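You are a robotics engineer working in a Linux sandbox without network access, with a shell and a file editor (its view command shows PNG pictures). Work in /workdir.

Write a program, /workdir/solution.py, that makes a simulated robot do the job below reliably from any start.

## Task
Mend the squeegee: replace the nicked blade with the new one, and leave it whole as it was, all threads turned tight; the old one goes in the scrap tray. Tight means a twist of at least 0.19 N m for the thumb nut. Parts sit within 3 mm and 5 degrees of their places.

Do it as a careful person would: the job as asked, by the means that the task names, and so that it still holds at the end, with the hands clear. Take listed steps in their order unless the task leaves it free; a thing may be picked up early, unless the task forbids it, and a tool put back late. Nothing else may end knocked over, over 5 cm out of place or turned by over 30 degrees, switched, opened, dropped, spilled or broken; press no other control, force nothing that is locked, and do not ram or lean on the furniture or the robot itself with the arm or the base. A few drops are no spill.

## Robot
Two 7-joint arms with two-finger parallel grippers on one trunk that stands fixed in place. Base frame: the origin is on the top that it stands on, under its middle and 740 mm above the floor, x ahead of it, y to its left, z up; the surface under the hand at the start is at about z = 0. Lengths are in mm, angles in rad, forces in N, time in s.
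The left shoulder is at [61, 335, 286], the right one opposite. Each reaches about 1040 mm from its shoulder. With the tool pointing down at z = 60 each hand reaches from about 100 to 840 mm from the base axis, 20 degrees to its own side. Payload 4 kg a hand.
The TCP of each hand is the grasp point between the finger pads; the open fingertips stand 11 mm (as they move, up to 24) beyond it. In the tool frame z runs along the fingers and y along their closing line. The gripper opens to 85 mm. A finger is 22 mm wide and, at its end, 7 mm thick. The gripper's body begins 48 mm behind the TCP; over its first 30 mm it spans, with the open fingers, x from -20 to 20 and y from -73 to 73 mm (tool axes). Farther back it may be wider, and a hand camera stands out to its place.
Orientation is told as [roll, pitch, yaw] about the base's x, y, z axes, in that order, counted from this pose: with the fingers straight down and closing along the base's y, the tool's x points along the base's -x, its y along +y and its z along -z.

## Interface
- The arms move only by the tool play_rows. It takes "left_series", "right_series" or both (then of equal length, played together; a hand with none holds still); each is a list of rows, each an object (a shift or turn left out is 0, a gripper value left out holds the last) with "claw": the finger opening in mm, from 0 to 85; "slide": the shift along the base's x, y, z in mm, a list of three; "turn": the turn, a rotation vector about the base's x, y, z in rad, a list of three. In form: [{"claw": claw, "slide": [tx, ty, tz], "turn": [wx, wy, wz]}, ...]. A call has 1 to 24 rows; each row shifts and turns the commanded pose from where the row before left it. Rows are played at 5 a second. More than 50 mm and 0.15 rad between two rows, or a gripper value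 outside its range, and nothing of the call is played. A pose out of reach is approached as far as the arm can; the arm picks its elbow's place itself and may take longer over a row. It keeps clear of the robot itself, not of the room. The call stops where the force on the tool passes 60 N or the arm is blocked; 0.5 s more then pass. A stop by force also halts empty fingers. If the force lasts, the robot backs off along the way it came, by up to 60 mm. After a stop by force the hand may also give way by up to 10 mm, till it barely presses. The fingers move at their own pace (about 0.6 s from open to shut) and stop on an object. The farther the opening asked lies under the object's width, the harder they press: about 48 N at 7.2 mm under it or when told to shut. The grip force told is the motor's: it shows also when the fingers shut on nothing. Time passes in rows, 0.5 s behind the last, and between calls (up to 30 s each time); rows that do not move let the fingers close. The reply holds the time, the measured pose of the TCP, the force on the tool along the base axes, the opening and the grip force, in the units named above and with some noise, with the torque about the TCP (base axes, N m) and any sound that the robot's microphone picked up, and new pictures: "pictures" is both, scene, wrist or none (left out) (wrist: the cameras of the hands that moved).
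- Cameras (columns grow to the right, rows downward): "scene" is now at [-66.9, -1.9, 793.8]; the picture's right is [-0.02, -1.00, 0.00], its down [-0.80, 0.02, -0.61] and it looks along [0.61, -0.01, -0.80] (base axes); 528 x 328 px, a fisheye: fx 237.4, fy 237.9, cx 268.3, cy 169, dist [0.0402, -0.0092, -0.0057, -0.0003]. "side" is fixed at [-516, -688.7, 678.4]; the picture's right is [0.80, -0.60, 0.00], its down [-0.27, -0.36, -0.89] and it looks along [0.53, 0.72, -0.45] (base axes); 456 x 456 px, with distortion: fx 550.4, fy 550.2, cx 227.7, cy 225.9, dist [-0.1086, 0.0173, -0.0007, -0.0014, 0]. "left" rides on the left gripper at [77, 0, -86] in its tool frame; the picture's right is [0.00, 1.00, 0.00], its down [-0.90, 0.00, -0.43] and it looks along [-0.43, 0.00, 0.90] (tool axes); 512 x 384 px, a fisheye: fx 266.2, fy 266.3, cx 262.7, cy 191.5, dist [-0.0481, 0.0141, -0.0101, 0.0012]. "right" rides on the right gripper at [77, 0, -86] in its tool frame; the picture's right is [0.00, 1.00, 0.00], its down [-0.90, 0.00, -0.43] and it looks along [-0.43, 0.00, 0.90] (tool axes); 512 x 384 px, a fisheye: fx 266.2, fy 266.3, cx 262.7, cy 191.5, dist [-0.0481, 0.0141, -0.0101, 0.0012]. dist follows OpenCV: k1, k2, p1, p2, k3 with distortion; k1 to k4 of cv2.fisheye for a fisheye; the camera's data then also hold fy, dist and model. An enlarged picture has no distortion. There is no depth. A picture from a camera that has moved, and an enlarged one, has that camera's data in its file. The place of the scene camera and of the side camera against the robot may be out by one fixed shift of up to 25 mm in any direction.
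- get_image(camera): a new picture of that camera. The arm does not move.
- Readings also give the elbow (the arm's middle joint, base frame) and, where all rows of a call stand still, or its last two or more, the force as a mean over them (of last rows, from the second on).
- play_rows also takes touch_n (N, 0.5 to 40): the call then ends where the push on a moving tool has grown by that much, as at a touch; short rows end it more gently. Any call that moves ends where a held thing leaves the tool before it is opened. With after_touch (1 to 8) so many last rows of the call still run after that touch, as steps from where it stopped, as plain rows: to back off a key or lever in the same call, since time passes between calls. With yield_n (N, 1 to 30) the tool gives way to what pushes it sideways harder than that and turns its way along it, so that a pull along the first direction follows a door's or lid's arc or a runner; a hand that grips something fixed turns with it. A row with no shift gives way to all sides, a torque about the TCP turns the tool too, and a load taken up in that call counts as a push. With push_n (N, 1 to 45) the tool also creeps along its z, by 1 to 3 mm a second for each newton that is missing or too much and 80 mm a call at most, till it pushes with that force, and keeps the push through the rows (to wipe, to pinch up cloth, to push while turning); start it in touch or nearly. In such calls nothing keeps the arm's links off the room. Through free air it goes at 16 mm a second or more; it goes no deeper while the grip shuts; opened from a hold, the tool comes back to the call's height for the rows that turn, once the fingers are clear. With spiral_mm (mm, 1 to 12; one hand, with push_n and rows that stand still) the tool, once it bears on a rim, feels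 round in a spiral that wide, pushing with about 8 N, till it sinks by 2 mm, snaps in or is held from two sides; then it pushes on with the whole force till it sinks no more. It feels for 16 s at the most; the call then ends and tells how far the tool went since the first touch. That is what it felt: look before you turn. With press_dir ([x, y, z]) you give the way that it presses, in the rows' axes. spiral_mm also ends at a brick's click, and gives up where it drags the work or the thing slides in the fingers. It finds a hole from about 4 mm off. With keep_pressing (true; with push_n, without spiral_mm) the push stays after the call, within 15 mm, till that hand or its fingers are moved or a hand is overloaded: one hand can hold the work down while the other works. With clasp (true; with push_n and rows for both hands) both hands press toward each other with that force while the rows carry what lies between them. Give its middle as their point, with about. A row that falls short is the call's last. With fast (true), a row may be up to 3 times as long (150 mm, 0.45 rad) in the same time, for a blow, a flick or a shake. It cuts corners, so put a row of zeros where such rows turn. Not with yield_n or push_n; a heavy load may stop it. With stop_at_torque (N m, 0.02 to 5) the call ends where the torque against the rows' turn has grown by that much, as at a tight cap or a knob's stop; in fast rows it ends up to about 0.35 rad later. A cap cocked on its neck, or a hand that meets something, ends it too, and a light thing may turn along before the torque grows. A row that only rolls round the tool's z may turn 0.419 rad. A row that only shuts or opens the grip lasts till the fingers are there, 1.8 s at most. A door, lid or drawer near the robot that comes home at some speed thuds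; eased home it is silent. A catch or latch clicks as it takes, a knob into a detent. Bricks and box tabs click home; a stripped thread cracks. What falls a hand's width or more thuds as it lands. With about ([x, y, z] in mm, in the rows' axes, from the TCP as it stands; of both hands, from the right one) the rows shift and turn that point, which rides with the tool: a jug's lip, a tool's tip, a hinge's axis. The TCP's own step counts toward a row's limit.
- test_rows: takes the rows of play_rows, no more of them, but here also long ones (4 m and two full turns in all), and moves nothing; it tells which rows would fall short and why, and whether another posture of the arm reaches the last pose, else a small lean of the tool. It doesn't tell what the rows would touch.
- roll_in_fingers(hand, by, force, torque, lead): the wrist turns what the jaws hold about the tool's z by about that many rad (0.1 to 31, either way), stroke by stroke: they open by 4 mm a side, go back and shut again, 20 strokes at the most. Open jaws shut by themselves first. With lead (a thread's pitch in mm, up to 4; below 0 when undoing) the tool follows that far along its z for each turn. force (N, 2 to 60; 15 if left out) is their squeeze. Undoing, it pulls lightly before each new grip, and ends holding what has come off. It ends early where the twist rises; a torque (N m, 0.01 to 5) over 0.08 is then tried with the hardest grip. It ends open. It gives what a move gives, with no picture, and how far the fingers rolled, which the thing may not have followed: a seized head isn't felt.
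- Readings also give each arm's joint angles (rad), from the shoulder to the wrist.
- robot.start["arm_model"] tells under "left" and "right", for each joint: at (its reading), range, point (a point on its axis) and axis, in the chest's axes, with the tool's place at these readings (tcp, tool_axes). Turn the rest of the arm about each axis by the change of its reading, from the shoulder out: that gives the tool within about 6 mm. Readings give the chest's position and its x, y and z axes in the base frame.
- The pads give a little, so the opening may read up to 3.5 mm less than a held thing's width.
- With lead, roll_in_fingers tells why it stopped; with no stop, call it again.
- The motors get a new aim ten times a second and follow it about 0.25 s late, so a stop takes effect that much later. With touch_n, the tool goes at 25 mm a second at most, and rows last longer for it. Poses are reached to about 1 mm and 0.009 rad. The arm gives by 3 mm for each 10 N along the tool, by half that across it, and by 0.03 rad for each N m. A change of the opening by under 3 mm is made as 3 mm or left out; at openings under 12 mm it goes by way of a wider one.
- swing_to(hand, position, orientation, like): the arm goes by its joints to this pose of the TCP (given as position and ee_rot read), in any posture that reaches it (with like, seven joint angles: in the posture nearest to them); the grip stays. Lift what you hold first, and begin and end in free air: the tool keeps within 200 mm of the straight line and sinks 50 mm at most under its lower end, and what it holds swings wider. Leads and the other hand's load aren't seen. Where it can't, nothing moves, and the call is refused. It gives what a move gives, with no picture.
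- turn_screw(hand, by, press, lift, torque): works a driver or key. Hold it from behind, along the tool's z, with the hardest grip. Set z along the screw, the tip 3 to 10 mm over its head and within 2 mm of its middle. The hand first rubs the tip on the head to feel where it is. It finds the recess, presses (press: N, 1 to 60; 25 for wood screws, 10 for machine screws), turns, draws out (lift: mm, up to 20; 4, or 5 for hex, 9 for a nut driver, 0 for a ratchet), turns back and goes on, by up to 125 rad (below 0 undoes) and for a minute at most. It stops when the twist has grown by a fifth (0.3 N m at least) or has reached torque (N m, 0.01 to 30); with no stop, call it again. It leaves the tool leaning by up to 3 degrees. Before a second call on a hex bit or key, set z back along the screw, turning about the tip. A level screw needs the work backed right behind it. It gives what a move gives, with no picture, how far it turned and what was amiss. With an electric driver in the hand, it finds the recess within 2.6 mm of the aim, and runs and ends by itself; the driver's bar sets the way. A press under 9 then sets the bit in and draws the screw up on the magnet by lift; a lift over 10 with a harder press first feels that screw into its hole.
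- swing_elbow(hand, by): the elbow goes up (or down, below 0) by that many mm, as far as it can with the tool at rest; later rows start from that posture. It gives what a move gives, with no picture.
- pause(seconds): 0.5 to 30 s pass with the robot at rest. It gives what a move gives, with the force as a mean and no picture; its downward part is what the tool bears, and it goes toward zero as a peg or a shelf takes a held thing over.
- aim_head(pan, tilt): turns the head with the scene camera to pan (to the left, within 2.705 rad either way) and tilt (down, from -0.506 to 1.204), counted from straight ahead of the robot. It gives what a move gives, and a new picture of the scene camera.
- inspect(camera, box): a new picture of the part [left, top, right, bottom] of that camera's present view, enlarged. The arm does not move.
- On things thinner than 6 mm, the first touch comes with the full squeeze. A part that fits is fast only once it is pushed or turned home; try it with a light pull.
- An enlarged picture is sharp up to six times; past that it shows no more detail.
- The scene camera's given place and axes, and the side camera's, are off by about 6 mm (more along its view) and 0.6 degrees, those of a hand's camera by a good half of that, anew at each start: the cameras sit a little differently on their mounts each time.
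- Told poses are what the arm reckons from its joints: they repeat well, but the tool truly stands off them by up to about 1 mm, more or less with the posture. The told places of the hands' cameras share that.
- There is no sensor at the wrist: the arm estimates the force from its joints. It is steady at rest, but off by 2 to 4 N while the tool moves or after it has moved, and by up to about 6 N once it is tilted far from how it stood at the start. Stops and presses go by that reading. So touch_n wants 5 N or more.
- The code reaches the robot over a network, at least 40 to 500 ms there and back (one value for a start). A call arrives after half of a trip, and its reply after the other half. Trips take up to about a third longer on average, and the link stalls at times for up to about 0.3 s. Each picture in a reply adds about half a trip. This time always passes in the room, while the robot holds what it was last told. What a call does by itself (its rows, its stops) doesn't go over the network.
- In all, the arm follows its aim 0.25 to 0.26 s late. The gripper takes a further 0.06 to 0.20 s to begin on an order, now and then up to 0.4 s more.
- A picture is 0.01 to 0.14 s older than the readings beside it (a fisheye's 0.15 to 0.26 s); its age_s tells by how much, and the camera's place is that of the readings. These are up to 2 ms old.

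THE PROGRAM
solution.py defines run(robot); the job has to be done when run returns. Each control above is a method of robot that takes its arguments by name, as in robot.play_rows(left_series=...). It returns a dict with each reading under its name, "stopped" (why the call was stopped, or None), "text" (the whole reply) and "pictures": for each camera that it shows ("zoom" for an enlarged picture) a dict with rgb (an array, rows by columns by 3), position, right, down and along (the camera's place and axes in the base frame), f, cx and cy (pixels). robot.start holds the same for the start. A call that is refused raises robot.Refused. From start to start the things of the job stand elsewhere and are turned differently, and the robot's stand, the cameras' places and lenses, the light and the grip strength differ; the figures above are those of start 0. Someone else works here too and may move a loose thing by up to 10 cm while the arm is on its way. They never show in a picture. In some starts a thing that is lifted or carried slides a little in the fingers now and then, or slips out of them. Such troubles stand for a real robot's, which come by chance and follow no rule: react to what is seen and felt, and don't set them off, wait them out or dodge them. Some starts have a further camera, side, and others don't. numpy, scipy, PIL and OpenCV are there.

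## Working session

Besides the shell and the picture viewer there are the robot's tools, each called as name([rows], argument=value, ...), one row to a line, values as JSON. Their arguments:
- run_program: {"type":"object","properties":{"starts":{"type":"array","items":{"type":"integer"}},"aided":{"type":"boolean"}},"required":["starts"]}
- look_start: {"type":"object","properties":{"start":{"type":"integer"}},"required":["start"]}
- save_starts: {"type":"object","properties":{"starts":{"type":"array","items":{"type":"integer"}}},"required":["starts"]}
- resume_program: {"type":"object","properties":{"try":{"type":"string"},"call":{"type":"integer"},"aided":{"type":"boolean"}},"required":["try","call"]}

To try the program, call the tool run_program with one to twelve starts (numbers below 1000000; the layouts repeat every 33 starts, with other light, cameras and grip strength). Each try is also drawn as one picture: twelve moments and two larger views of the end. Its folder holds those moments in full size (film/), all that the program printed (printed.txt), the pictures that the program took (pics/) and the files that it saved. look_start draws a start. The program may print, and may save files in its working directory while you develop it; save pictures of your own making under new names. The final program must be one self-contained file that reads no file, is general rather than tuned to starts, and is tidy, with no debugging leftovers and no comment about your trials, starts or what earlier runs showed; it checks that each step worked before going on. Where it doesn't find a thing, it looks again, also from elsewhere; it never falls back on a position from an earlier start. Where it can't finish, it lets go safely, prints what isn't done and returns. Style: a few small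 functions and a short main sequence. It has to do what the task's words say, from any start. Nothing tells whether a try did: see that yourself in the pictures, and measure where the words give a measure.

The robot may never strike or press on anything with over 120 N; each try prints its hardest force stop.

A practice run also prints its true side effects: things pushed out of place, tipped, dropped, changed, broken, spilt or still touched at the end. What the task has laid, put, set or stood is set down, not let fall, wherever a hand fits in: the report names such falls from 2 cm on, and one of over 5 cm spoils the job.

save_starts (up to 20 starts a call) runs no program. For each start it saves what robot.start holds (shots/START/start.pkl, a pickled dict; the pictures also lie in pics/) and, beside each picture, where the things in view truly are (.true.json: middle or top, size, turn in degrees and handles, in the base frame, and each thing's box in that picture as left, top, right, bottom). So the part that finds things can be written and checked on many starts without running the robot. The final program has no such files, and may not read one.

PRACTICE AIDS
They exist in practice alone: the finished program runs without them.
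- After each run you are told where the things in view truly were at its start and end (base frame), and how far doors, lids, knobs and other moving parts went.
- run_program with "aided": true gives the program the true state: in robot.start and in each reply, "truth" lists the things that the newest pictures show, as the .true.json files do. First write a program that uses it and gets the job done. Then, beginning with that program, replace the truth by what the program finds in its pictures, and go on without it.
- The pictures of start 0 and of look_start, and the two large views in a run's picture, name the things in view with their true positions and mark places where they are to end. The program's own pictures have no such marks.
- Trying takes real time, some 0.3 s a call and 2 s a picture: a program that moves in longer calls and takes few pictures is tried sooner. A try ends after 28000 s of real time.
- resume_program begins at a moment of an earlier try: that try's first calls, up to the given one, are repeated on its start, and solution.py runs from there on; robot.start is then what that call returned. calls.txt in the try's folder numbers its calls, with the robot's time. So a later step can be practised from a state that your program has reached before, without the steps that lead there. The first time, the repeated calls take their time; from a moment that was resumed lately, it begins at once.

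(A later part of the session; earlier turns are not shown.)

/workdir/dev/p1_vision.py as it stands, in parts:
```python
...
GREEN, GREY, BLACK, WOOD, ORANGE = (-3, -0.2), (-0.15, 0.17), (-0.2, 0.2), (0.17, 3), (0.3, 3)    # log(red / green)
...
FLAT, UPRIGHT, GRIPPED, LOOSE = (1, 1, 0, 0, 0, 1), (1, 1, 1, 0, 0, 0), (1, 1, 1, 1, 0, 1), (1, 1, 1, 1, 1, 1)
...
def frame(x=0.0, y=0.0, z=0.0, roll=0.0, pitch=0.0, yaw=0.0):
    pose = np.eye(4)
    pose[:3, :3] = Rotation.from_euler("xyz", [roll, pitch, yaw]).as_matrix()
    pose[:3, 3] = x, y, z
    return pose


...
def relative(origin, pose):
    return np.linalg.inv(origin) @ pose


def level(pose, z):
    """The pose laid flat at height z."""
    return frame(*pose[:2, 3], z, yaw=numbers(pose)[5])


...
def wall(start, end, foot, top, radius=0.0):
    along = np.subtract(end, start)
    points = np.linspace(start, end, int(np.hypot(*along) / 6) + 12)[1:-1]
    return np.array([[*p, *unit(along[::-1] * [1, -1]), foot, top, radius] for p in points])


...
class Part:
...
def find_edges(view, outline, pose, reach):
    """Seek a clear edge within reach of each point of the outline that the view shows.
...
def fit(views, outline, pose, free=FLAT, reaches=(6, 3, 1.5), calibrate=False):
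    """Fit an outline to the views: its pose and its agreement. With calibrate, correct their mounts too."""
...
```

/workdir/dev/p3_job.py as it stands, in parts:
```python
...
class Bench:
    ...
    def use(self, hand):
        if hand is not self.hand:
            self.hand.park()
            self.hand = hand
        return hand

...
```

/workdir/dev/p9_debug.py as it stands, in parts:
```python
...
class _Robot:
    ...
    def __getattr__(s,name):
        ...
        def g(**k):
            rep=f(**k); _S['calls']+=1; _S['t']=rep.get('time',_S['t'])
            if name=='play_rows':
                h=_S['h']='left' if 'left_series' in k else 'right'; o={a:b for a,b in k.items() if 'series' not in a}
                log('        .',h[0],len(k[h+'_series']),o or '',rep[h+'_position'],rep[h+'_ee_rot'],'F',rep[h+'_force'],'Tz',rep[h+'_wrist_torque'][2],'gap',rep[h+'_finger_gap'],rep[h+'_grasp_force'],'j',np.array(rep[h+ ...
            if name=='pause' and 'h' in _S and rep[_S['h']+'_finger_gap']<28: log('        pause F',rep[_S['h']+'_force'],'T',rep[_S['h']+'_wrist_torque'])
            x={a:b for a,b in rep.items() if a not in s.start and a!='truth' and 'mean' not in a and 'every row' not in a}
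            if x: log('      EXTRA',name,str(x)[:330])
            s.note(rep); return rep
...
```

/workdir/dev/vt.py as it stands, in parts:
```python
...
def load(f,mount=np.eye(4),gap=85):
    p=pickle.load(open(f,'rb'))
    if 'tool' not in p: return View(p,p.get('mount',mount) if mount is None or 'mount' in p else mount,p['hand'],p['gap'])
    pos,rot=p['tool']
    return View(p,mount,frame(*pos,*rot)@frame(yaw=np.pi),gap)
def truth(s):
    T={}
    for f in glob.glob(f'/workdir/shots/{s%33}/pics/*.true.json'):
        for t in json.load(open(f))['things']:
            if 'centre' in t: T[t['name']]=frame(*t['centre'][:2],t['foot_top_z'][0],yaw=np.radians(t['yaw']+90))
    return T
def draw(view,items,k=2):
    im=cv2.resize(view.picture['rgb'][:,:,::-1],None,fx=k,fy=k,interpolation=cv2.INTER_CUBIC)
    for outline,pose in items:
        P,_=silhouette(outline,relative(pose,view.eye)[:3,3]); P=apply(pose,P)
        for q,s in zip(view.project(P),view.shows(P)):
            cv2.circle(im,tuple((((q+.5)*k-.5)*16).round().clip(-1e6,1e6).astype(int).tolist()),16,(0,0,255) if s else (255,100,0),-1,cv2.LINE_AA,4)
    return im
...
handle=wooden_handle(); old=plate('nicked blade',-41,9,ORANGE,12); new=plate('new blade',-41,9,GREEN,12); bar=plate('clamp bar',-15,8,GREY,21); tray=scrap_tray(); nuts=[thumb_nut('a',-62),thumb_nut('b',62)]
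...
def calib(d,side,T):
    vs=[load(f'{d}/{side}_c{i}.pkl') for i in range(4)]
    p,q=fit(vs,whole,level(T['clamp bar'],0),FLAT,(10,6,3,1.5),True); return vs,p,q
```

```bash
cd /workdir; f=runs/014_start7/log.txt; wc -l $f; grep -v '         \. ' $f | grep -v 'TRUE' | cut -c1-150 | sed -e 's/ \[[^]]*\] .*->/ ->/' | grep -v 'fit (v...,v' | head -170
```

```text
963 runs/014_start7/log.txt
   0    0.0 >> attempt survey
   0    0.0 >> survey 
   1    1.6       EXTRA play_rows {"left joints allow a turn about the tool's z of": [1.222, -5.76]}
   1    1.6 >> park left
   2    7.3       EXTRA play_rows {"left joints allow a turn about the tool's z of": [2.443, -3.665]}
   3    9.7       EXTRA play_rows {"left joints allow a turn about the tool's z of": [3.142, -3.316]}
   3    9.7 >> park right
   4   15.5       EXTRA play_rows {"right joints allow a turn about the tool's z of": [3.665, -2.443]}
   5   18.0       EXTRA play_rows {"right joints allow a turn about the tool's z of": [4.014, -4.014]}
   5   18.0 >> overview 
   5   18.0 >> park left
   6   19.1       EXTRA play_rows {"left joints allow a turn about the tool's z of": [3.142, -3.316]}
   7   20.9 >> locate handle left
   7   20.9 >> overview 
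   7   20.9 >> park left
   8   22.2       EXTRA play_rows {"left joints allow a turn about the tool's z of": [3.142, -3.316]}
   9   23.6    spot v002 handle (280.00,0.00) 720 4 -> (0.79,[324.8 -29.6 0.0 0.0 0.0 30.0]) 
  10   30.2       EXTRA play_rows {"left joints allow a turn about the tool's z of": [4.014, -2.967]}
  12   31.6       EXTRA get_image {'taken': ''}
  12   31.6    spot v003 handle -> (0.81,[324.8 -29.6 0.0 0.0 0.0 30.0]) 
  13   36.8       EXTRA play_rows {"left joints allow a turn about the tool's z of": [1.92, -6.283]}
  15   38.2       EXTRA get_image {'taken': ''}
  16   42.6       EXTRA play_rows {"left joints allow a turn about the tool's z of": [3.316, -4.887]}
  18   44.0       EXTRA get_image {'taken': ''}
  19   48.1       EXTRA play_rows {"left joints allow a turn about the tool's z of": [4.887, -3.316]}
  21   49.5       EXTRA get_image {'taken': ''}
  22   53.3       EXTRA play_rows {"left joints allow a turn about the tool's z of": [6.283, -1.571]}
  24   54.8       EXTRA get_image {'taken': ''}
  24   54.8    measure handle -> True 
  24   54.8 >> locate handle right
  24   54.8 >> park left
  25   57.6       EXTRA play_rows {"left joints allow a turn about the tool's z of": [6.283, -1.571]}
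  26   62.1       EXTRA play_rows {"left joints allow a turn about the tool's z of": [2.967, -4.014]}
  27   66.0       EXTRA play_rows {"right joints allow a turn about the tool's z of": [2.967, -4.189]}
  29   67.4       EXTRA get_image {'taken': ''}
  29   67.4    spot v008 handle -> (0.82,[320.2 -23.9 0.0 0.0 0.0 30.0]) 
  30   72.6       EXTRA play_rows {"right joints allow a turn about the tool's z of": [1.745, -6.283]}
  32   74.1       EXTRA get_image {'taken': ''}
  33   77.7       EXTRA play_rows {"right joints allow a turn about the tool's z of": [3.491, -5.061]}
  35   79.1       EXTRA get_image {'taken': ''}
  36   83.1       EXTRA play_rows {"right joints allow a turn about the tool's z of": [5.061, -3.491]}
  38   84.5       EXTRA get_image {'taken': ''}
  39   88.4       EXTRA play_rows {"right joints allow a turn about the tool's z of": [6.283, -2.094]}
  41   89.8       EXTRA get_image {'taken': ''}
  41   89.8    measure handle -> True 
  41   89.8 >> locate scrap tray
  41   89.8 >> overview 
  41   89.8 >> park right
  42   92.7       EXTRA play_rows {"right joints allow a turn about the tool's z of": [5.411, -2.094]}
  43   98.4       EXTRA play_rows {"right joints allow a turn about the tool's z of": [3.491, -3.84]}
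  44  100.6       EXTRA play_rows {"right joints allow a turn about the tool's z of": [2.967, -4.014]}
  45  102.1    spot v013 scrap tray (280.00,0.00) 720 4 -> (0.55,[237.9 -379.7 0.0 0.0 0.0 -24.0]) 
  45  102.1 >> park right
  46  104.8       EXTRA play_rows {"right joints allow a turn about the tool's z of": [2.967, -4.014]}
  47  111.2       EXTRA play_rows {"left joints allow a turn about the tool's z of": [3.316, -3.142]}
  49  112.7       EXTRA get_image {'taken': ''}
  49  112.7    spot v014 scrap tray -> (0.59,[231.2 -376.4 0.0 0.0 0.0 -26.0]) 
  50  115.9       EXTRA play_rows {"left joints allow a turn about the tool's z of": [2.443, -3.84]}
  52  117.4       EXTRA get_image {'taken': ''}
  53  121.4       EXTRA play_rows {"left joints allow a turn about the tool's z of": [2.094, -2.269]}
  55  122.8       EXTRA get_image {'taken': ''}
  55  122.8    measure scrap tray -> True 
  55  122.8 >> locate new blade
  55  122.8 >> overview 
  55  122.8 >> park left
  56  125.2       EXTRA play_rows {"left joints allow a turn about the tool's z of": [2.094, -2.269]}
  57  131.1       EXTRA play_rows {"left joints allow a turn about the tool's z of": [2.967, -4.014]}
  58  132.7    spot v017 new blade (280.00,0.00) 720 4 -> (0.69,[353.7 251.0 0.0 0.0 0.0 -10.0]) (4.1s)
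  59  139.9       EXTRA play_rows {"left joints allow a turn about the tool's z of": [2.967, -2.967]}
  61  141.3       EXTRA get_image {'taken': ''}
  61  141.3    spot v018 new blade -> (0.78,[349.3 251.8 12.0 0.0 0.0 -10.0]) 
  62  146.1       EXTRA play_rows {"left joints allow a turn about the tool's z of": [2.269, -5.585]}
  64  147.5       EXTRA get_image {'taken': ''}
  65  151.7       EXTRA play_rows {"left joints allow a turn about the tool's z of": [5.585, -3.84]}
  67  153.1       EXTRA get_image {'taken': ''}
  67  153.1    measure new blade -> True 
  67  153.1    spot v001 handle -> (0.73,[323.5 -30.0 0.0 0.0 0.0 30.0]) 
  67  153.1    spot v001 scrap tray -> (0.51,[236.4 -382.6 0.0 0.0 0.0 -24.0]) 
  67  153.1    spot v001 new blade -> (0.62,[347.3 244.8 12.0 0.0 0.0 -10.0]) 
  67  153.1 >> attempt take_off first nut
  67  153.1 >> take_off first nut
  67  153.1 >> find first nut
  67  153.1 >> locate handle
  68  159.1       EXTRA play_rows {"left joints allow a turn about the tool's z of": [3.142, -4.189]}
  70  160.5       EXTRA get_image {'taken': ''}
  70  160.5    spot v021 handle -> (0.76,[321.0 -25.7 0.0 0.0 0.0 30.0]) 
  71  163.7       EXTRA play_rows {"left joints allow a turn about the tool's z of": [3.316, -4.887]}
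  73  165.1       EXTRA get_image {'taken': ''}
  74  169.2       EXTRA play_rows {"left joints allow a turn about the tool's z of": [4.887, -3.316]}
  76  170.7       EXTRA get_image {'taken': ''}
  76  170.7    measure handle -> True 
  76  170.7 >> unscrew first nut
  77  175.1       EXTRA play_rows {"left joints allow a turn about the tool's z of": [3.142, -4.712]}
  79  176.5       EXTRA get_image {'taken': ''}
  80  180.5       EXTRA play_rows {"left joints allow a turn about the tool's z of": [4.712, -3.142]}
  82  182.0       EXTRA get_image {'taken': ''}
  82  182.0    measure first nut -> True 
  82  182.0    standoff first nut -> 0.34 
  82  182.0 >> strokes first nut 6.26
  83  188.1       EXTRA play_rows {"left joints allow a turn about the tool's z of": [1.745, -6.109]}
  84  190.1       EXTRA play_rows {"left joints allow a turn about the tool's z of": [1.745, -6.109]}
  85  205.6       EXTRA play_rows {"left joints allow a turn about the tool's z of": [1.745, -6.109]}
  86  206.8       EXTRA play_rows {"left joints allow a turn about the tool's z of": [1.745, -6.109]}
  87  222.1       EXTRA play_rows {"left joints allow a turn about the tool's z of": [1.745, -6.109]}
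  88  223.3       EXTRA play_rows {"left joints allow a turn about the tool's z of": [1.745, -6.109]}
  89  238.8       EXTRA play_rows {"left joints allow a turn about the tool's z of": [1.745, -6.109]}
  90  240.0       EXTRA play_rows {"left joints allow a turn about the tool's z of": [1.745, -6.109]}
  91  255.6       EXTRA play_rows {"left joints allow a turn about the tool's z of": [1.745, -6.109]}
  92  256.8       EXTRA play_rows {"left joints allow a turn about the tool's z of": [1.745, -6.109]}
  93  272.1       EXTRA play_rows {"left joints allow a turn about the tool's z of": [1.745, -6.109]}
  94  273.3       EXTRA play_rows {"left joints allow a turn about the tool's z of": [1.745, -6.109]}
  95  288.9       EXTRA play_rows {"left joints allow a turn about the tool's z of": [1.745, -6.109]}
  96  290.0       EXTRA play_rows {"left joints allow a turn about the tool's z of": [1.745, -6.109]}
  97  305.5       EXTRA play_rows {"left joints allow a turn about the tool's z of": [1.745, -6.109]}
  98  306.6       EXTRA play_rows {"left joints allow a turn about the tool's z of": [1.745, -6.109]}
  99  322.2       EXTRA play_rows {"left joints allow a turn about the tool's z of": [1.745, -6.109]}
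 100  323.3       EXTRA play_rows {"left joints allow a turn about the tool's z of": [1.745, -6.109]}
 101  338.7       EXTRA play_rows {"left joints allow a turn about the tool's z of": [1.745, -6.109]}
 102  340.4       EXTRA play_rows {"left joints allow a turn about the tool's z of": [1.745, -6.109]}
 103  343.4       EXTRA play_rows {"left joints allow a turn about the tool's z of": [3.142, -4.712]}
 105  344.9       EXTRA get_image {'taken': ''}
 106  349.0       EXTRA play_rows {"left joints allow a turn about the tool's z of": [4.712, -3.142]}
 108  350.5       EXTRA get_image {'taken': ''}
 108  350.5    measure first nut -> True 
 108  350.5    standoff first nut -> 6.16 
 108  350.5 >> set_aside first nut
 108  350.5    free_places first nut ->  
 109  350.5    reaches left [352.9 -80.4 71.1 0.0 0.0 -60.5] [352.9 -80.4 60.2 0.0 0.0 -60.5] [352.9 -80.4 71.1 0.0 0.0 -60.5] [181.5 -26.8 71.1 0.0 0
 109  350.5 >> pick left first nut [0.0 0.0 25.1 0.0 0.0 -90.0]
 110  354.4       EXTRA play_rows {"left joints allow a turn about the tool's z of": [3.84, -4.014]}
 112  355.9       EXTRA get_image {'taken': ''}
 112  355.9    fit (v028)  -> ([353.0 -80.4 35.2 0.0 0.0 34.5],0.98) 
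 113  358.1       EXTRA play_rows {"left joints allow a turn about the tool's z of": [3.84, -3.84]}
 114  360.8       EXTRA play_rows {"left joints allow a turn about the tool's z of": [3.84, -3.84]}
 114  360.8    feel left -> 0.45 
 115  362.6       EXTRA play_rows {"left joints allow a turn about the tool's z of": [3.84, -3.84]}
 116  364.4       EXTRA play_rows {"left joints allow a turn about the tool's z of": [3.84, -3.84]}
 116  364.4    take first nut  -> [181.5 -26.8 0.0 0.0 0.0 29.5] 
 116  364.4 >> came_off first nut
 117  365.8         pause F [0.7, -1.4, 0.1] T [0.14, 0.15, 0.21]
 118  365.8       EXTRA get_image {'taken': ''}
 118  365.8    fit (v029)  -> ([352.9 -80.2 47.4 0.0 0.0 17.2],0.80) 
 118  365.8    fit (v029)  -> ([322.0 -26.6 0.0 0.0 0.0 29.9],0.65) 
 118  365.8 >> set_down [181.5 -26.8 0.0 0.0 0.0 29.5]
 119  370.0       EXTRA play_rows {"left joints allow a turn about the tool's z of": [4.712, -3.491]}
 120  371.4       EXTRA play_rows {"left joints allow a turn about the tool's z of": [4.712, -3.491]}
 121  376.6       EXTRA play_rows {"left joints allow a turn about the tool's z of": [4.712, -3.491], 'stopped in row 21 (left hand)': "the force on t
 121  376.6    feel left -> 5.46 
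 121  376.6    lower left -> 0.46 
 121  376.6 >> release left
 122  378.2       EXTRA play_rows {"left joints allow a turn about the tool's z of": [4.712, -3.491]}
 123  380.2       EXTRA play_rows {"left joints allow a turn about the tool's z of": [4.712, -3.316]}
 123  380.2 >> attempt take_off second nut
 123  380.2 >> take_off second nut
 123  380.2 >> find second nut
 123  380.2 >> locate handle
 124  383.1       EXTRA play_rows {"left joints allow a turn about the tool's z of": [4.014, -4.189]}
 126  384.5       EXTRA get_image {'taken': ''}
 126  384.5    spot v030 handle -> (0.78,[322.0 -26.6 0.0 0.0 0.0 30.0]) 
 127  388.4       EXTRA play_rows {"left joints allow a turn about the tool's z of": [3.316, -4.887]}
 129  389.8       EXTRA get_image {'taken': ''}
 130  393.9       EXTRA play_rows {"left joints allow a turn about the tool's z of": [4.887, -3.316]}
 132  395.3       EXTRA get_image {'taken': ''}
 132  395.3    measure handle -> True 
 132  395.3 >> unscrew second nut
 133  399.6       EXTRA play_rows {"left joints allow a turn about the tool's z of": [3.316, -5.061]}
 135  401.1       EXTRA get_image {'taken': ''}
 136  405.3       EXTRA play_rows {"left joints allow a turn about the tool's z of": [5.061, -3.316]}
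 138  406.8       EXTRA get_image {'taken': ''}
 138  406.8    measure second nut -> True 
```

View /workdir/runs/014_start7/film.png

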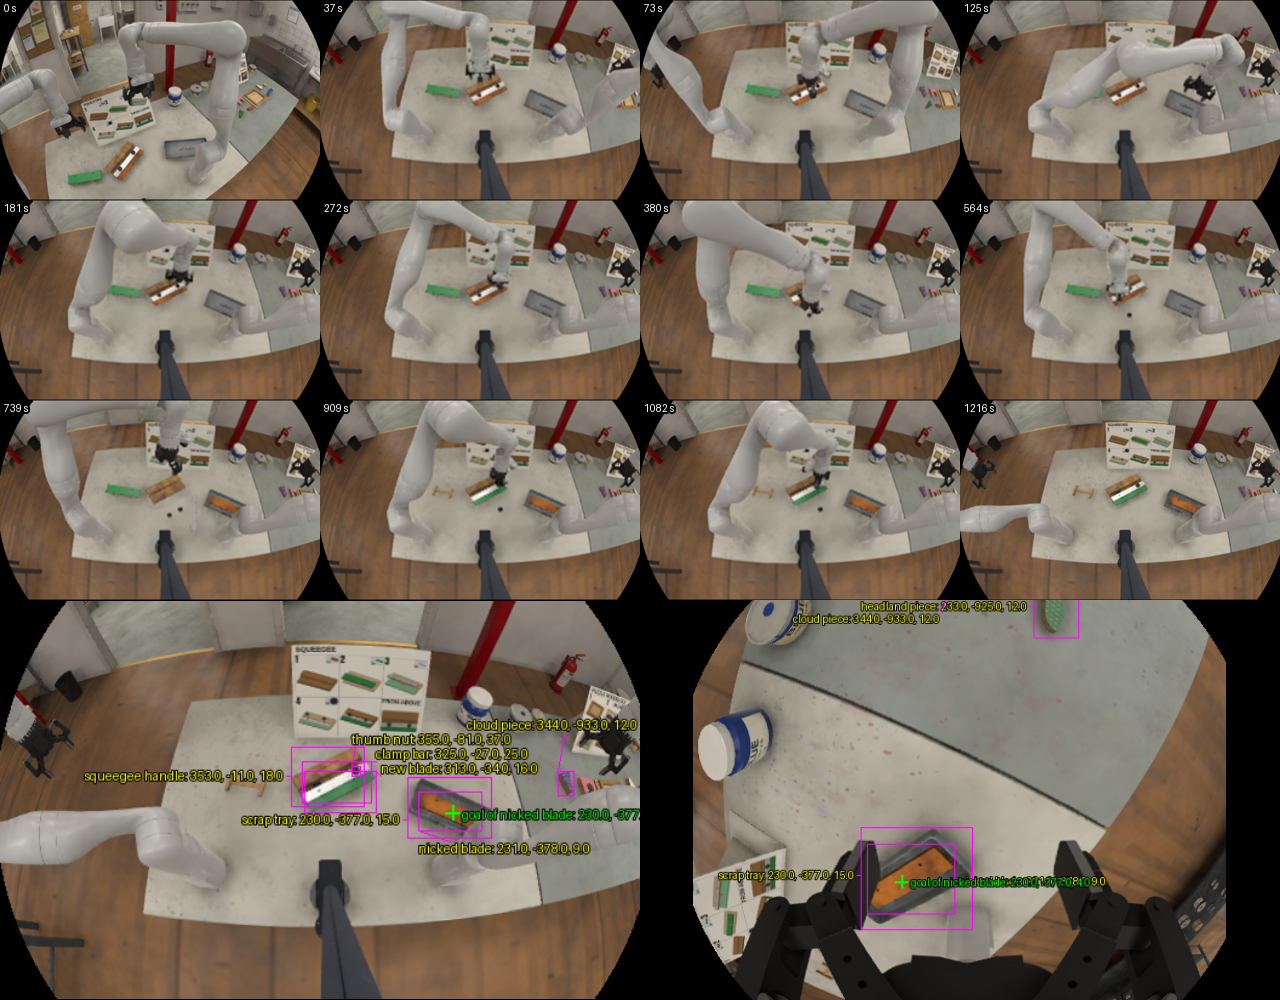

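```bash
cd /workdir && sed -i "s/and 'every row' not in a}/and not any(w in a for w in('every row','joints allow','taken','stopped in'))}/" dev/p9_debug.py; f=runs/014_start7/log.txt; awk '$1>=180 && $1<=345' $f | grep -E 'fit \(v...\)|lower|feel|standoff|TROUBLE|attempt|pick' | sed -e 's/left \[[^]]*\] ->/->/' | cut -c1-120; echo; awk '$1>=345' $f | grep -v -E 'EXTRA|TRUE|fit \(v...,' | awk '$1>=356 && $1<=376 || $1>=399 && $1<=412'| cut -c1-250; grep -B3 -A1 'TROUBLE go' $f | cut -c1-400
```

```text
 181  621.2 >> attempt take_off clamp bar
 191  636.4 >> pick left clamp bar [0.0 0.0 24.8 0.0 0.0 -90.0]
 194  642.0    fit (v042)  [323.0 -26.8 21.0 0.0 0.0 30.0]  -> ([322.7 -26.5 21.0 0.0 0.0 30.1],0.77) 
 196  647.1    feel -> -0.42 
 200  652.6    fit (v043)  [322.4 -26.5 46.2 0.0 0.0 30.1]  -> ([322.4 -26.2 45.6 0.3 0.0 30.0],0.95) 
 200  652.6    fit (v043)  [323.0 -26.8 0.0 0.0 0.0 30.0]  -> ([323.9 -25.5 0.0 0.0 0.0 30.4],0.70) 
 203  664.0    feel -> 5.07 
 203  664.0    lower -> 0.07 
 205  667.8 >> attempt scrap nicked blade
 224  697.5 >> pick left nicked blade [-13.0 5.8 23.6 0.0 -17.2 -90.0]
 227  702.6    fit (v050)  [323.3 -26.7 12.0 0.0 0.0 30.1]  -> ([322.8 -26.5 12.0 0.0 0.0 30.2],0.85) 
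 229  707.6    feel -> 1.05 
 233  714.1    fit (v051)  [322.8 -25.8 45.8 0.1 -0.0 30.2]  -> ([322.7 -25.7 45.9 -0.2 -0.0 30.1],0.94) 
 233  714.1    fit (v051)  [323.3 -26.7 0.0 0.0 0.0 30.1]  -> ([323.7 -24.8 0.0 0.0 0.0 30.2],0.84) 
 236  721.9    fit (v052)  [242.3 -383.9 46.1 -0.3 -0.3 -25.3]  -> ([242.7 -383.6 45.7 -0.0 -0.3 -25.3],0.93) 
 236  721.9    fit (v052)  [230.5 -377.2 0.0 0.0 0.0 -25.5]  -> ([230.5 -377.8 0.0 0.0 0.0 -25.7],0.62) 
 239  729.9    feel -> 4.95 
 239  729.9    lower -> -0.05 
 241  734.1 >> attempt mount new blade
 260  765.7 >> pick left new blade [-13.0 0.0 21.2 0.0 0.0 -90.0]
 263  772.8    fit (v059)  [347.6 249.9 11.7 0.0 0.0 -10.6]  -> ([347.6 249.7 11.7 0.0 0.0 -10.7],1.00) 
 265  778.1    feel -> 0.01 
 270  789.7    fit (v060)  [287.3 -48.5 45.7 0.0 0.1 30.1]  -> ([287.4 -47.8 46.2 -0.2 0.1 30.1],0.98) 
 270  789.7    fit (v060)  [323.1 -27.0 0.0 0.0 0.0 30.1]  -> ([324.1 -25.7 0.0 0.0 0.0 30.6],0.74) 
 273  797.7    feel -> 5.20 
 273  797.7    lower -> 0.20 
 275  801.0 >> attempt mount clamp bar
 294  830.5 >> pick left clamp bar [0.0 0.0 24.8 0.0 0.0 -90.0]
 297  835.0    fit (v067)  [197.5 -171.7 -0.7 -0.2 6.2 81.7]  -> ([197.2 -171.7 -0.8 -0.2 6.2 81.8],0.68) 
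 299  840.0    feel -> 1.18 
 304  850.2    fit (v068)  [289.7 -46.7 46.0 0.2 0.2 30.4]  -> ([289.3 -46.4 45.2 0.8 0.2 30.6],0.84) 
 304  850.2    fit (v068)  [324.4 -26.3 0.0 0.0 0.0 30.6]  -> ([323.9 -25.6 0.0 0.0 0.0 30.5],0.67) 
 307  857.2    feel -> 4.97 
 307  857.2    lower -> -0.03 
 309  860.5 >> attempt mount first nut
 328  888.4 >> pick left first nut [0.0 0.0 25.1 0.0 0.0 -90.0]
 331  893.6    fit (v075)  [179.9 -28.1 -0.3 0.0 0.0 0.0]  -> ([179.9 -28.1 -0.3 0.0 0.0 -0.0],1.00) 
 333  898.9    feel -> 0.27 
 338  909.0    fit (v076)  [355.6 -80.1 46.1 0.1 0.2 30.1]  -> ([354.5 -79.8 46.1 0.1 0.2 30.5],0.91) 
 338  909.0    fit (v076)  [324.5 -25.9 0.0 0.0 0.0 30.1]  -> ([324.2 -25.7 0.0 0.0 0.0 30.0],0.61) 
 341  915.0    feel -> 4.94 
 341  915.0    lower -> -0.06 

 356  991.2         . l 24 {'push_n': 10, 'stop_at_torque': 0.3} [355.5, -79.7, 56.7] [0.0, 0.003, -1.899] F [-0.1, 0.7, 2.3] Tz 0.32 gap 35.7 0.1 j [ 1.3  0.8  0.5 -1.8] 
 357  992.4         . l 1  [355.4, -80.9, 57.6] [0.002, 0.003, -1.899] F [-0.5, 2.0, 2.4] Tz 0.25 gap 36.0 0.1 j [ 1.3  0.8  0.5 -1.8] 
 358 1010.3         . l 24 {'push_n': 10, 'stop_at_torque': 0.3} [355.2, -80.8, 57.4] [0.0, -0.003, -1.892] F [-1.2, 1.3, 1.7] Tz 0.3 gap 36.4 0.1 j [ 1.2  0.8  0.5 -1.8] 
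 359 1011.5         . l 1  [355.5, -80.0, 56.8] [-0.002, -0.003, -1.894] F [-1.3, 0.8, 1.1] Tz 0.35 gap 36.4 0.0 j [ 1.2  0.8  0.5 -1.8] 
 360 1027.1         . l 24 {'push_n': 10, 'stop_at_torque': 0.3} [355.6, -79.8, 56.4] [-0.002, 0.005, -1.895] F [-0.7, 2.6, 1.6] Tz 0.38 gap 36.0 0.0 j [ 1.2  0.8  0.5 -1.8] 
 361 1028.3         . l 1  [355.3, -81.2, 58.1] [0.004, -0.005, -1.897] F [-0.4, 1.4, 1.3] Tz 0.25 gap 36.0 0.1 j [ 1.2  0.8  0.4 -1.8] 
 362 1045.1         . l 24 {'push_n': 10, 'stop_at_torque': 0.3} [355.3, -80.2, 56.9] [0.002, 0.0, -1.897] F [0.4, 1.7, 1.7] Tz 0.15 gap 36.0 0.1 j [ 1.2  0.8  0.4 -1.8] 
 363 1046.3         . l 1  [354.4, -80.4, 58.1] [0.002, -0.001, -1.899] F [0.0, 2.9, 1.1] Tz 0.19 gap 36.0 0.0 j [ 1.2  0.8  0.4 -1.8] 
 364 1063.4         . l 24 {'push_n': 10, 'stop_at_torque': 0.3} [354.4, -80.7, 57.7] [0.0, -0.001, -1.897] F [0.1, 0.5, 2.2] Tz 0.35 gap 36.0 0.0 j [ 1.2  0.8  0.4 -1.9] 
 365 1064.5         . l 1  [356.1, -79.8, 56.6] [0.0, -0.001, -1.897] F [-0.3, 0.9, 2.4] Tz 0.36 gap 36.0 0.1 j [ 1.2  0.8  0.4 -1.9] 
 366 1080.4         . l 24 {'push_n': 10, 'stop_at_torque': 0.3} [355.3, -79.4, 56.4] [-0.003, 0.0, -1.897] F [-0.6, 1.3, 0.9] Tz 0.12 gap 36.4 0.0 j [ 1.2  0.8  0.4 -1.9] 
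 367 1081.6         . l 1  [355.1, -80.6, 56.9] [-0.002, -0.002, -1.897] F [-0.5, 0.2, 0.8] Tz 0.12 gap 36.4 0.0 j [ 1.2  0.8  0.4 -1.9] 
 368 1087.9         . l 24 {'push_n': 10, 'stop_at_torque': 0.3} [356.1, -80.9, 57.0] [0.007, -0.002, -3.075] F [0.1, 2.8, 3.1] Tz 0.43 gap 24.8 24.8 j [ 1.   0.8  0.1 -0.9] stopped in row 5 (left hand): the torque grew by the amount asked; the comma
 369 1089.3         pause F [0.0, 2.8, 2.4] T [-0.41, 0.05, 0.43]
 370 1091.0         . l 4  [355.8, -81.2, 60.1] [0.009, -0.002, -3.073] F [0.4, 1.6, 1.2] Tz 0.34 gap 36.0 0.2 j [ 1.   0.7  0.1 -0.9] 
 371 1092.6         . l 3  [356.5, -80.8, 110.2] [0.01, -0.001, -3.074] F [0.2, 1.7, -0.6] Tz 0.09 gap 36.0 0.0 j [ 1.   0.7  0.1 -0.9] 
 372 1096.3         . l 14  [357.3, -65.0, 95.3] [-0.002, -0.002, 1.382] F [-0.7, 0.9, 0.5] Tz 0.28 gap 85.3 0.1 j [ 0.7  0.7 -0.4  0.6] 
 375 1101.8         . l 12  [340.5, -79.0, 96.7] [0.0, 0.0, 2.986] F [-0.2, 1.4, 1.8] Tz 0.26 gap 85.3 0.0 j [ 1.   0.7  0.  -0.8] 
 399 1138.0    fit (v087)  [213.9 -91.5 0.1 0.0 0.0 0.0]  -> ([213.9 -91.4 0.1 0.0 0.0 0.0],1.00) 
 400 1140.2         . l 3  [213.6, -90.9, 45.3] [-0.002, -0.003, 1.569] F [1.6, 0.7, 1.8] Tz 0.42 gap 35.7 0.0 j [ 1.1  0.7 -0.2  0.2] 
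 401 1143.3         . l 10 {'touch_n': 7} [214.4, -92.2, 25.3] [0.005, 0.004, 1.574] F [-1.6, 1.7, 1.7] Tz 0.3 gap 35.7 0.1 j [ 1.1  0.7 -0.2  0.2] 
 401 1143.3    feel left [213.9 -91.4 25.2 0.0 0.0 -90.0] -> 0.10 
 402 1145.1         . l 2  [214.5, -92.3, 25.2] [0.003, 0.004, 1.574] F [-1.1, 1.7, 1.0] Tz 0.25 gap 25.5 23.3 j [ 1.1  0.7 -0.2  0.2] 
 403 1148.5         . l 12  [214.2, -91.9, 71.6] [0.003, 0.004, 1.574] F [0.0, 0.6, -0.4] Tz 0.18 gap 25.5 23.1 j [ 1.1  0.7 -0.2  0.2] 
 403 1148.5    take second nut ([294.1 26.0 34.6 0.0 0.0 29.9],[294.1 26.0 34.6 0.0 0.0 -150.1]) -> [294.1 26.0 34.6 0.0 0.0 29.9] 
 403 1148.5 >> came_off second nut
 404 1151.5         . l 10  [295.6, 26.1, 71.5] [0.003, 0.0, 2.1] F [-0.8, 1.2, 2.6] Tz 0.23 gap 25.5 23.2 j [ 0.9  0.5 -0.1  0.1] 
 405 1152.9         pause F [-1.2, 1.1, 2.9] T [-0.41, -0.38, 0.23]
 406 1152.9    fit (v088)  [294.6 26.4 46.1 0.3 -0.2 30.1]  -> ([295.0 26.7 46.1 0.3 -0.2 31.5],0.92) 
 406 1152.9    fit (v088)  [325.1 -27.7 0.0 0.0 0.0 29.9]  -> ([326.3 -29.4 0.0 0.0 0.0 30.1],0.42) 
 406 1152.9 !!! TROUBLE bring the handle is not where it should be
 406 1152.9 >> let_go 
 406 1152.9 >> release left
 407 1155.2         . l 2  [294.9, 25.6, 73.1] [0.005, 0.003, 2.096] F [0.2, 0.3, 2.3] Tz 0.32 gap 36.4 0.1 j [ 0.8  0.5 -0.1  0.1] 
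 408 1156.5         . l 2  [295.4, 26.0, 110.9] [0.005, 0.006, 2.098] F [-0.6, 2.4, 0.4] Tz 0.11 gap 36.4 0.0 j [ 0.8  0.5 -0.1  0.1] 
 409 1158.0         . l 1  [295.3, 25.9, 110.1] [0.005, 0.004, 2.098] F [-0.7, 2.1, 0.3] Tz 0.12 gap 42.5 0.1 j [ 0.8  0.5 -0.1  0.1] 
 409 1158.0 >> mount second nut
 409 1158.0 >> locate handle
 410 1159.7         . l 4  [315.0, -16.0, 261.0] [-0.003, 0.002, 2.196] F [0.0, 1.2, 0.1] Tz 0.17 gap 85.3 0.0 j [ 0.9  0.3 -0.1 -0. ] 
 412 1161.2    spot v089 handle [325.1 -27.7] 250.00 -> (0.79,[325.1 -27.7 0.0 0.0 0.0 30.0]) 
```

```bash
cd /workdir && f=runs/014_start7/log.txt; awk '$1>=413' $f | grep -v -E 'joints allow.*\]\}$|taken|fit \(v...,'| tail -22 | head -15 | cut -c1-330; cat > /tmp/t4.py <<'E'
import sys; sys.path.insert(0,'/workdir/dev')
from vt import *
d='/workdir/runs/014_start7/'
F=lambda x,y,z,a:frame(x,y,z,yaw=np.radians(a))
o=[]
for n,load_,part,pp,hp in(('v043',[old],bar,F(322.4,-26.2,45.6,30),F(323,-26.8,0,30)),('v060',[],new,F(287.4,-47.8,46.2,30.1),F(323.1,-27,0,30.1)),('v068',[new],bar,F(289.3,-46.4,45.2,30.6),F(324.4,-26.3,0,30.6)),('v088',[new,bar,nuts[0]],nuts[1],F(295,26.7,46.1,31),F(325.1,-27.7,0,29.9))):
    v=load(d+n+'.pkl'); handle.load=load_; part.pose=pp; v.screen=part
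    o.append(draw(v,[(handle.outline,hp)]))
cv2.imwrite('/workdir/v/a.png',np.vstack([np.hstack(o[:2]),np.hstack(o[2:])]))
E
python3 /tmp/t4.py
```

```text
 418 1171.3    measure handle [325.1 -27.7 0.0 0.0 0.0 30.0] -> True 
 418 1171.3 >> locate second nut
 419 1174.6         . l 6  [284.8, 38.4, 259.9] [-0.002, 0.002, 2.218] F [0.4, 0.8, 0.0] Tz 0.15 gap 85.3 0.0 j [0.9 0.2 0.  0. ] 
 421 1176.0    spot v092 second nut [295.   26.7] 153.00 -> (0.53,[357.5 -88.3 0.0 0.0 0.0 0.0]) 
 422 1179.9         . l 7  [361.1, -73.8, 97.7] [0.0, 0.002, 1.379] F [1.2, 2.4, 0.0] Tz 0.21 gap 85.3 0.0 j [ 0.8  0.7 -0.1  0.7] 
 425 1185.3         . l 12  [342.9, -85.5, 96.4] [0.002, -0.002, 2.983] F [0.1, 1.5, 0.9] Tz 0.12 gap 85.3 0.1 j [ 1.2  0.7  0.3 -0.6] 
 427 1186.7    measure second nut [357.5 -88.3 0.0 0.0 0.0 0.0] -> False 
 427 1186.7 >> overview 
 427 1186.7 >> park left
 428 1190.6         . l 6  [342.8, -85.7, 198.7] [0.002, -0.002, 2.979] F [0.7, 1.1, -0.1] Tz 0.22 gap 85.3 0.1 j [ 1.2  0.6  0.3 -0.6] 
 429 1195.2         . l 18  [248.7, 700.2, 319.6] [0.002, -0.005, -2.042] F [-0.7, 0.6, -0.1] Tz 0.36 gap 85.3 0.0 j [ 1.2 -0.5  1.9 -0.4] 
 430 1196.6    spot v095 second nut (280.00,0.00) 720 4 -> (0.45,[1000.0 720.0 0.0 0.0 0.0 0.0]) 
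 431 1200.0         . l 10  [660.9, 578.5, 258.8] [-0.008, -0.002, -2.752] F [-0.5, 1.4, 1.1] Tz 0.09 gap 85.3 0.1 j [ 2.5 -1.   2.1 -0.2] 
 433 1201.5    spot v096 second nut [1000.  720.] 153.00 -> (-0.00,[847.5 567.5 0.0 0.0 0.0 0.0]) 
 434 1206.4         . l 15  [359.2, 27.4, 259.3] [-0.002, 0.007, 2.335] F [-0.4, 2.9, 2.2] Tz 0.27 gap 85.3 0.0 j [ 3.1 -0.8  1.6 -0.7] 
```

View /workdir/v/a.png

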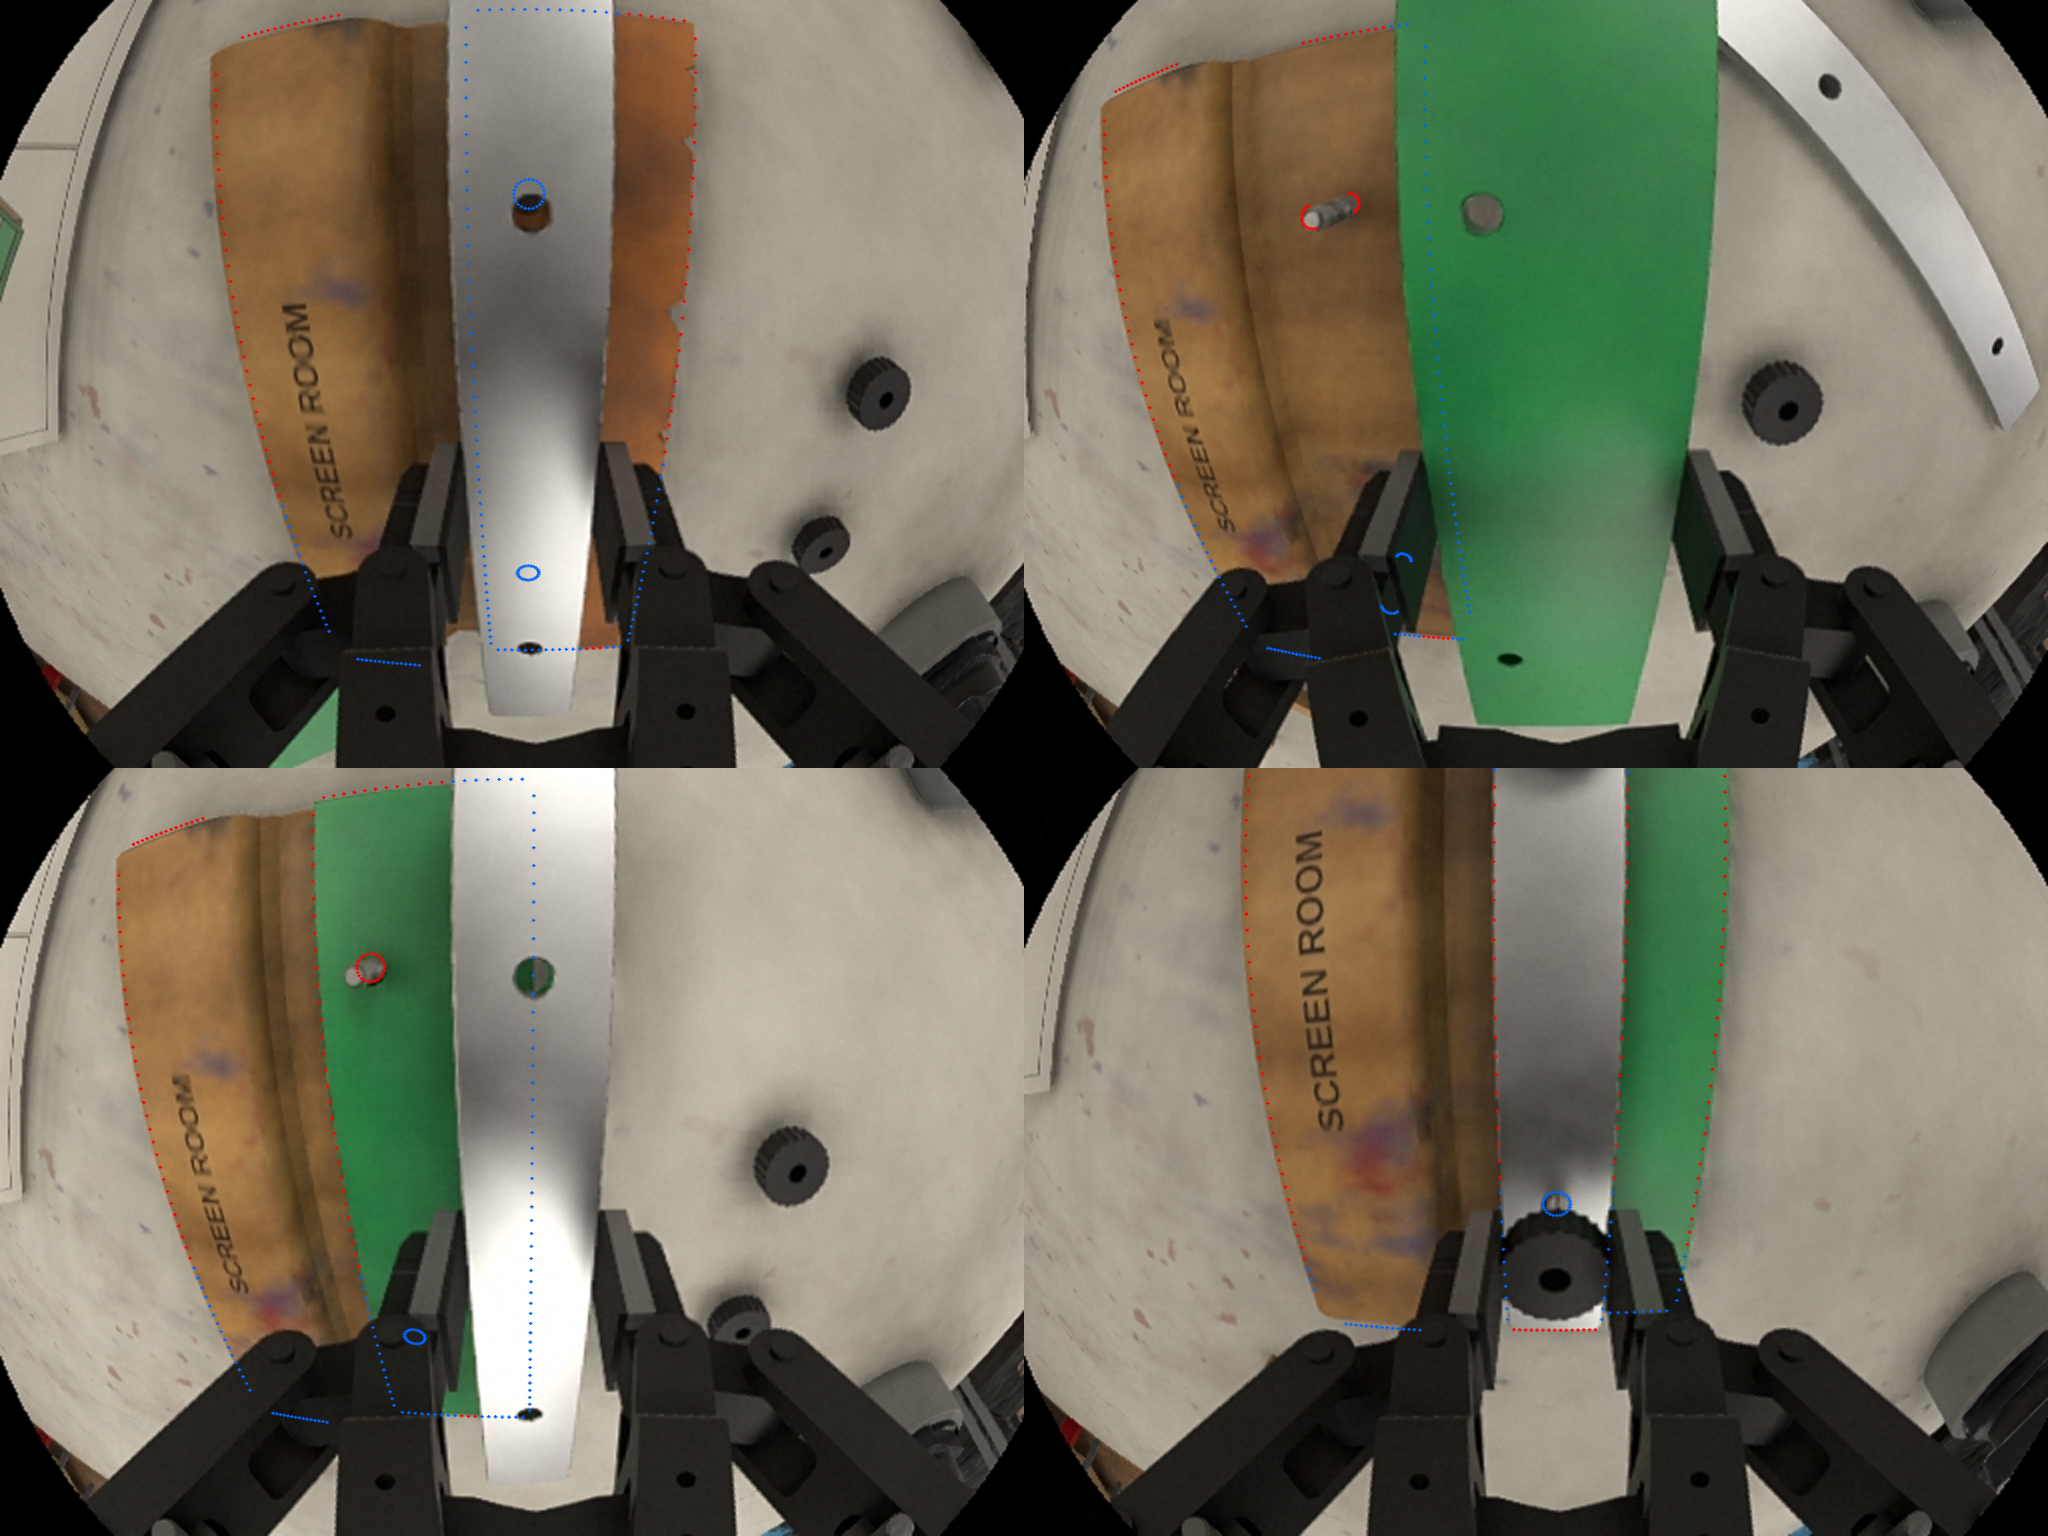

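```bash
cd /workdir && cat > /tmp/t5.py <<'E'
import sys,re; sys.path.insert(0,'/workdir/dev')
from vt import *
import matplotlib; matplotlib.use('Agg'); import matplotlib.pyplot as plt
core=Part('c',0,0,0,0,GREY,np.zeros((0,7)),FLAT,load=[bar,*nuts]).outline
data=[]
for d in sorted(glob.glob('/workdir/runs/013_*')):
    T=truth(int(d.split('start')[1]))
    for side in('left','right'):
        vs=[load(f'{d}/{side}_c{i}.pkl') for i in range(4)]
        p,q=fit(vs,core,level(T['clamp bar'],0),FLAT,(10,6,3,1.5,1.5),True)
        data+=[(v,p) for v in vs]
def support(v,p,w,axis):
    P,n,_=find_edges(v,w,p,4); R=relative(p,v.eye); n=n@R[:3,:3].T
    h=n@R[:3,3]; return np.degrees(np.arctan2(n[:,2],abs(n[:,axis]))),h,n,P
fig,ax=plt.subplots(2,2,figsize=(14,9)); ax=ax.ravel()
W=[('back',wall((69.7,-100),(69.7,100),15.5,15.5,15.5),0),('ends',np.vstack([wall((42,-110),(72,-110),0,31),wall((72,110),(42,110),0,31)]),1),
   ('ledge ends',np.vstack([wall((18,-110),(28,-110),0,12),wall((28,110),(18,110),0,12)]),1),('blade front',wall((-41,100),(-41,-100),12,21),0)]
for a,(name,w,axis) in zip(ax,W):
    A=[];E=[]
    for v,p in data:
        ang,h,n,P=support(v,p,w,axis); e=h-(n*P).sum(1)
        for m in ((P[:,1]>0,P[:,1]<0) if axis else (P[:,1]>-999,)):
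            if m.sum()>5: A.append(np.median(ang[m])); E.append(np.median(e[m]))
    a.plot(A,E,'.'); a.set_title(name); a.grid()
plt.savefig('/workdir/v/a.png',dpi=70)
E
python3 /tmp/t5.py
```

```text
Traceback (most recent call last):
  File "/tmp/t5.py", line 3, in <module>
    import matplotlib; matplotlib.use('Agg'); import matplotlib.pyplot as plt
    ^^^^^^^^^^^^^^^^^
ModuleNotFoundError: No module named 'matplotlib'
```

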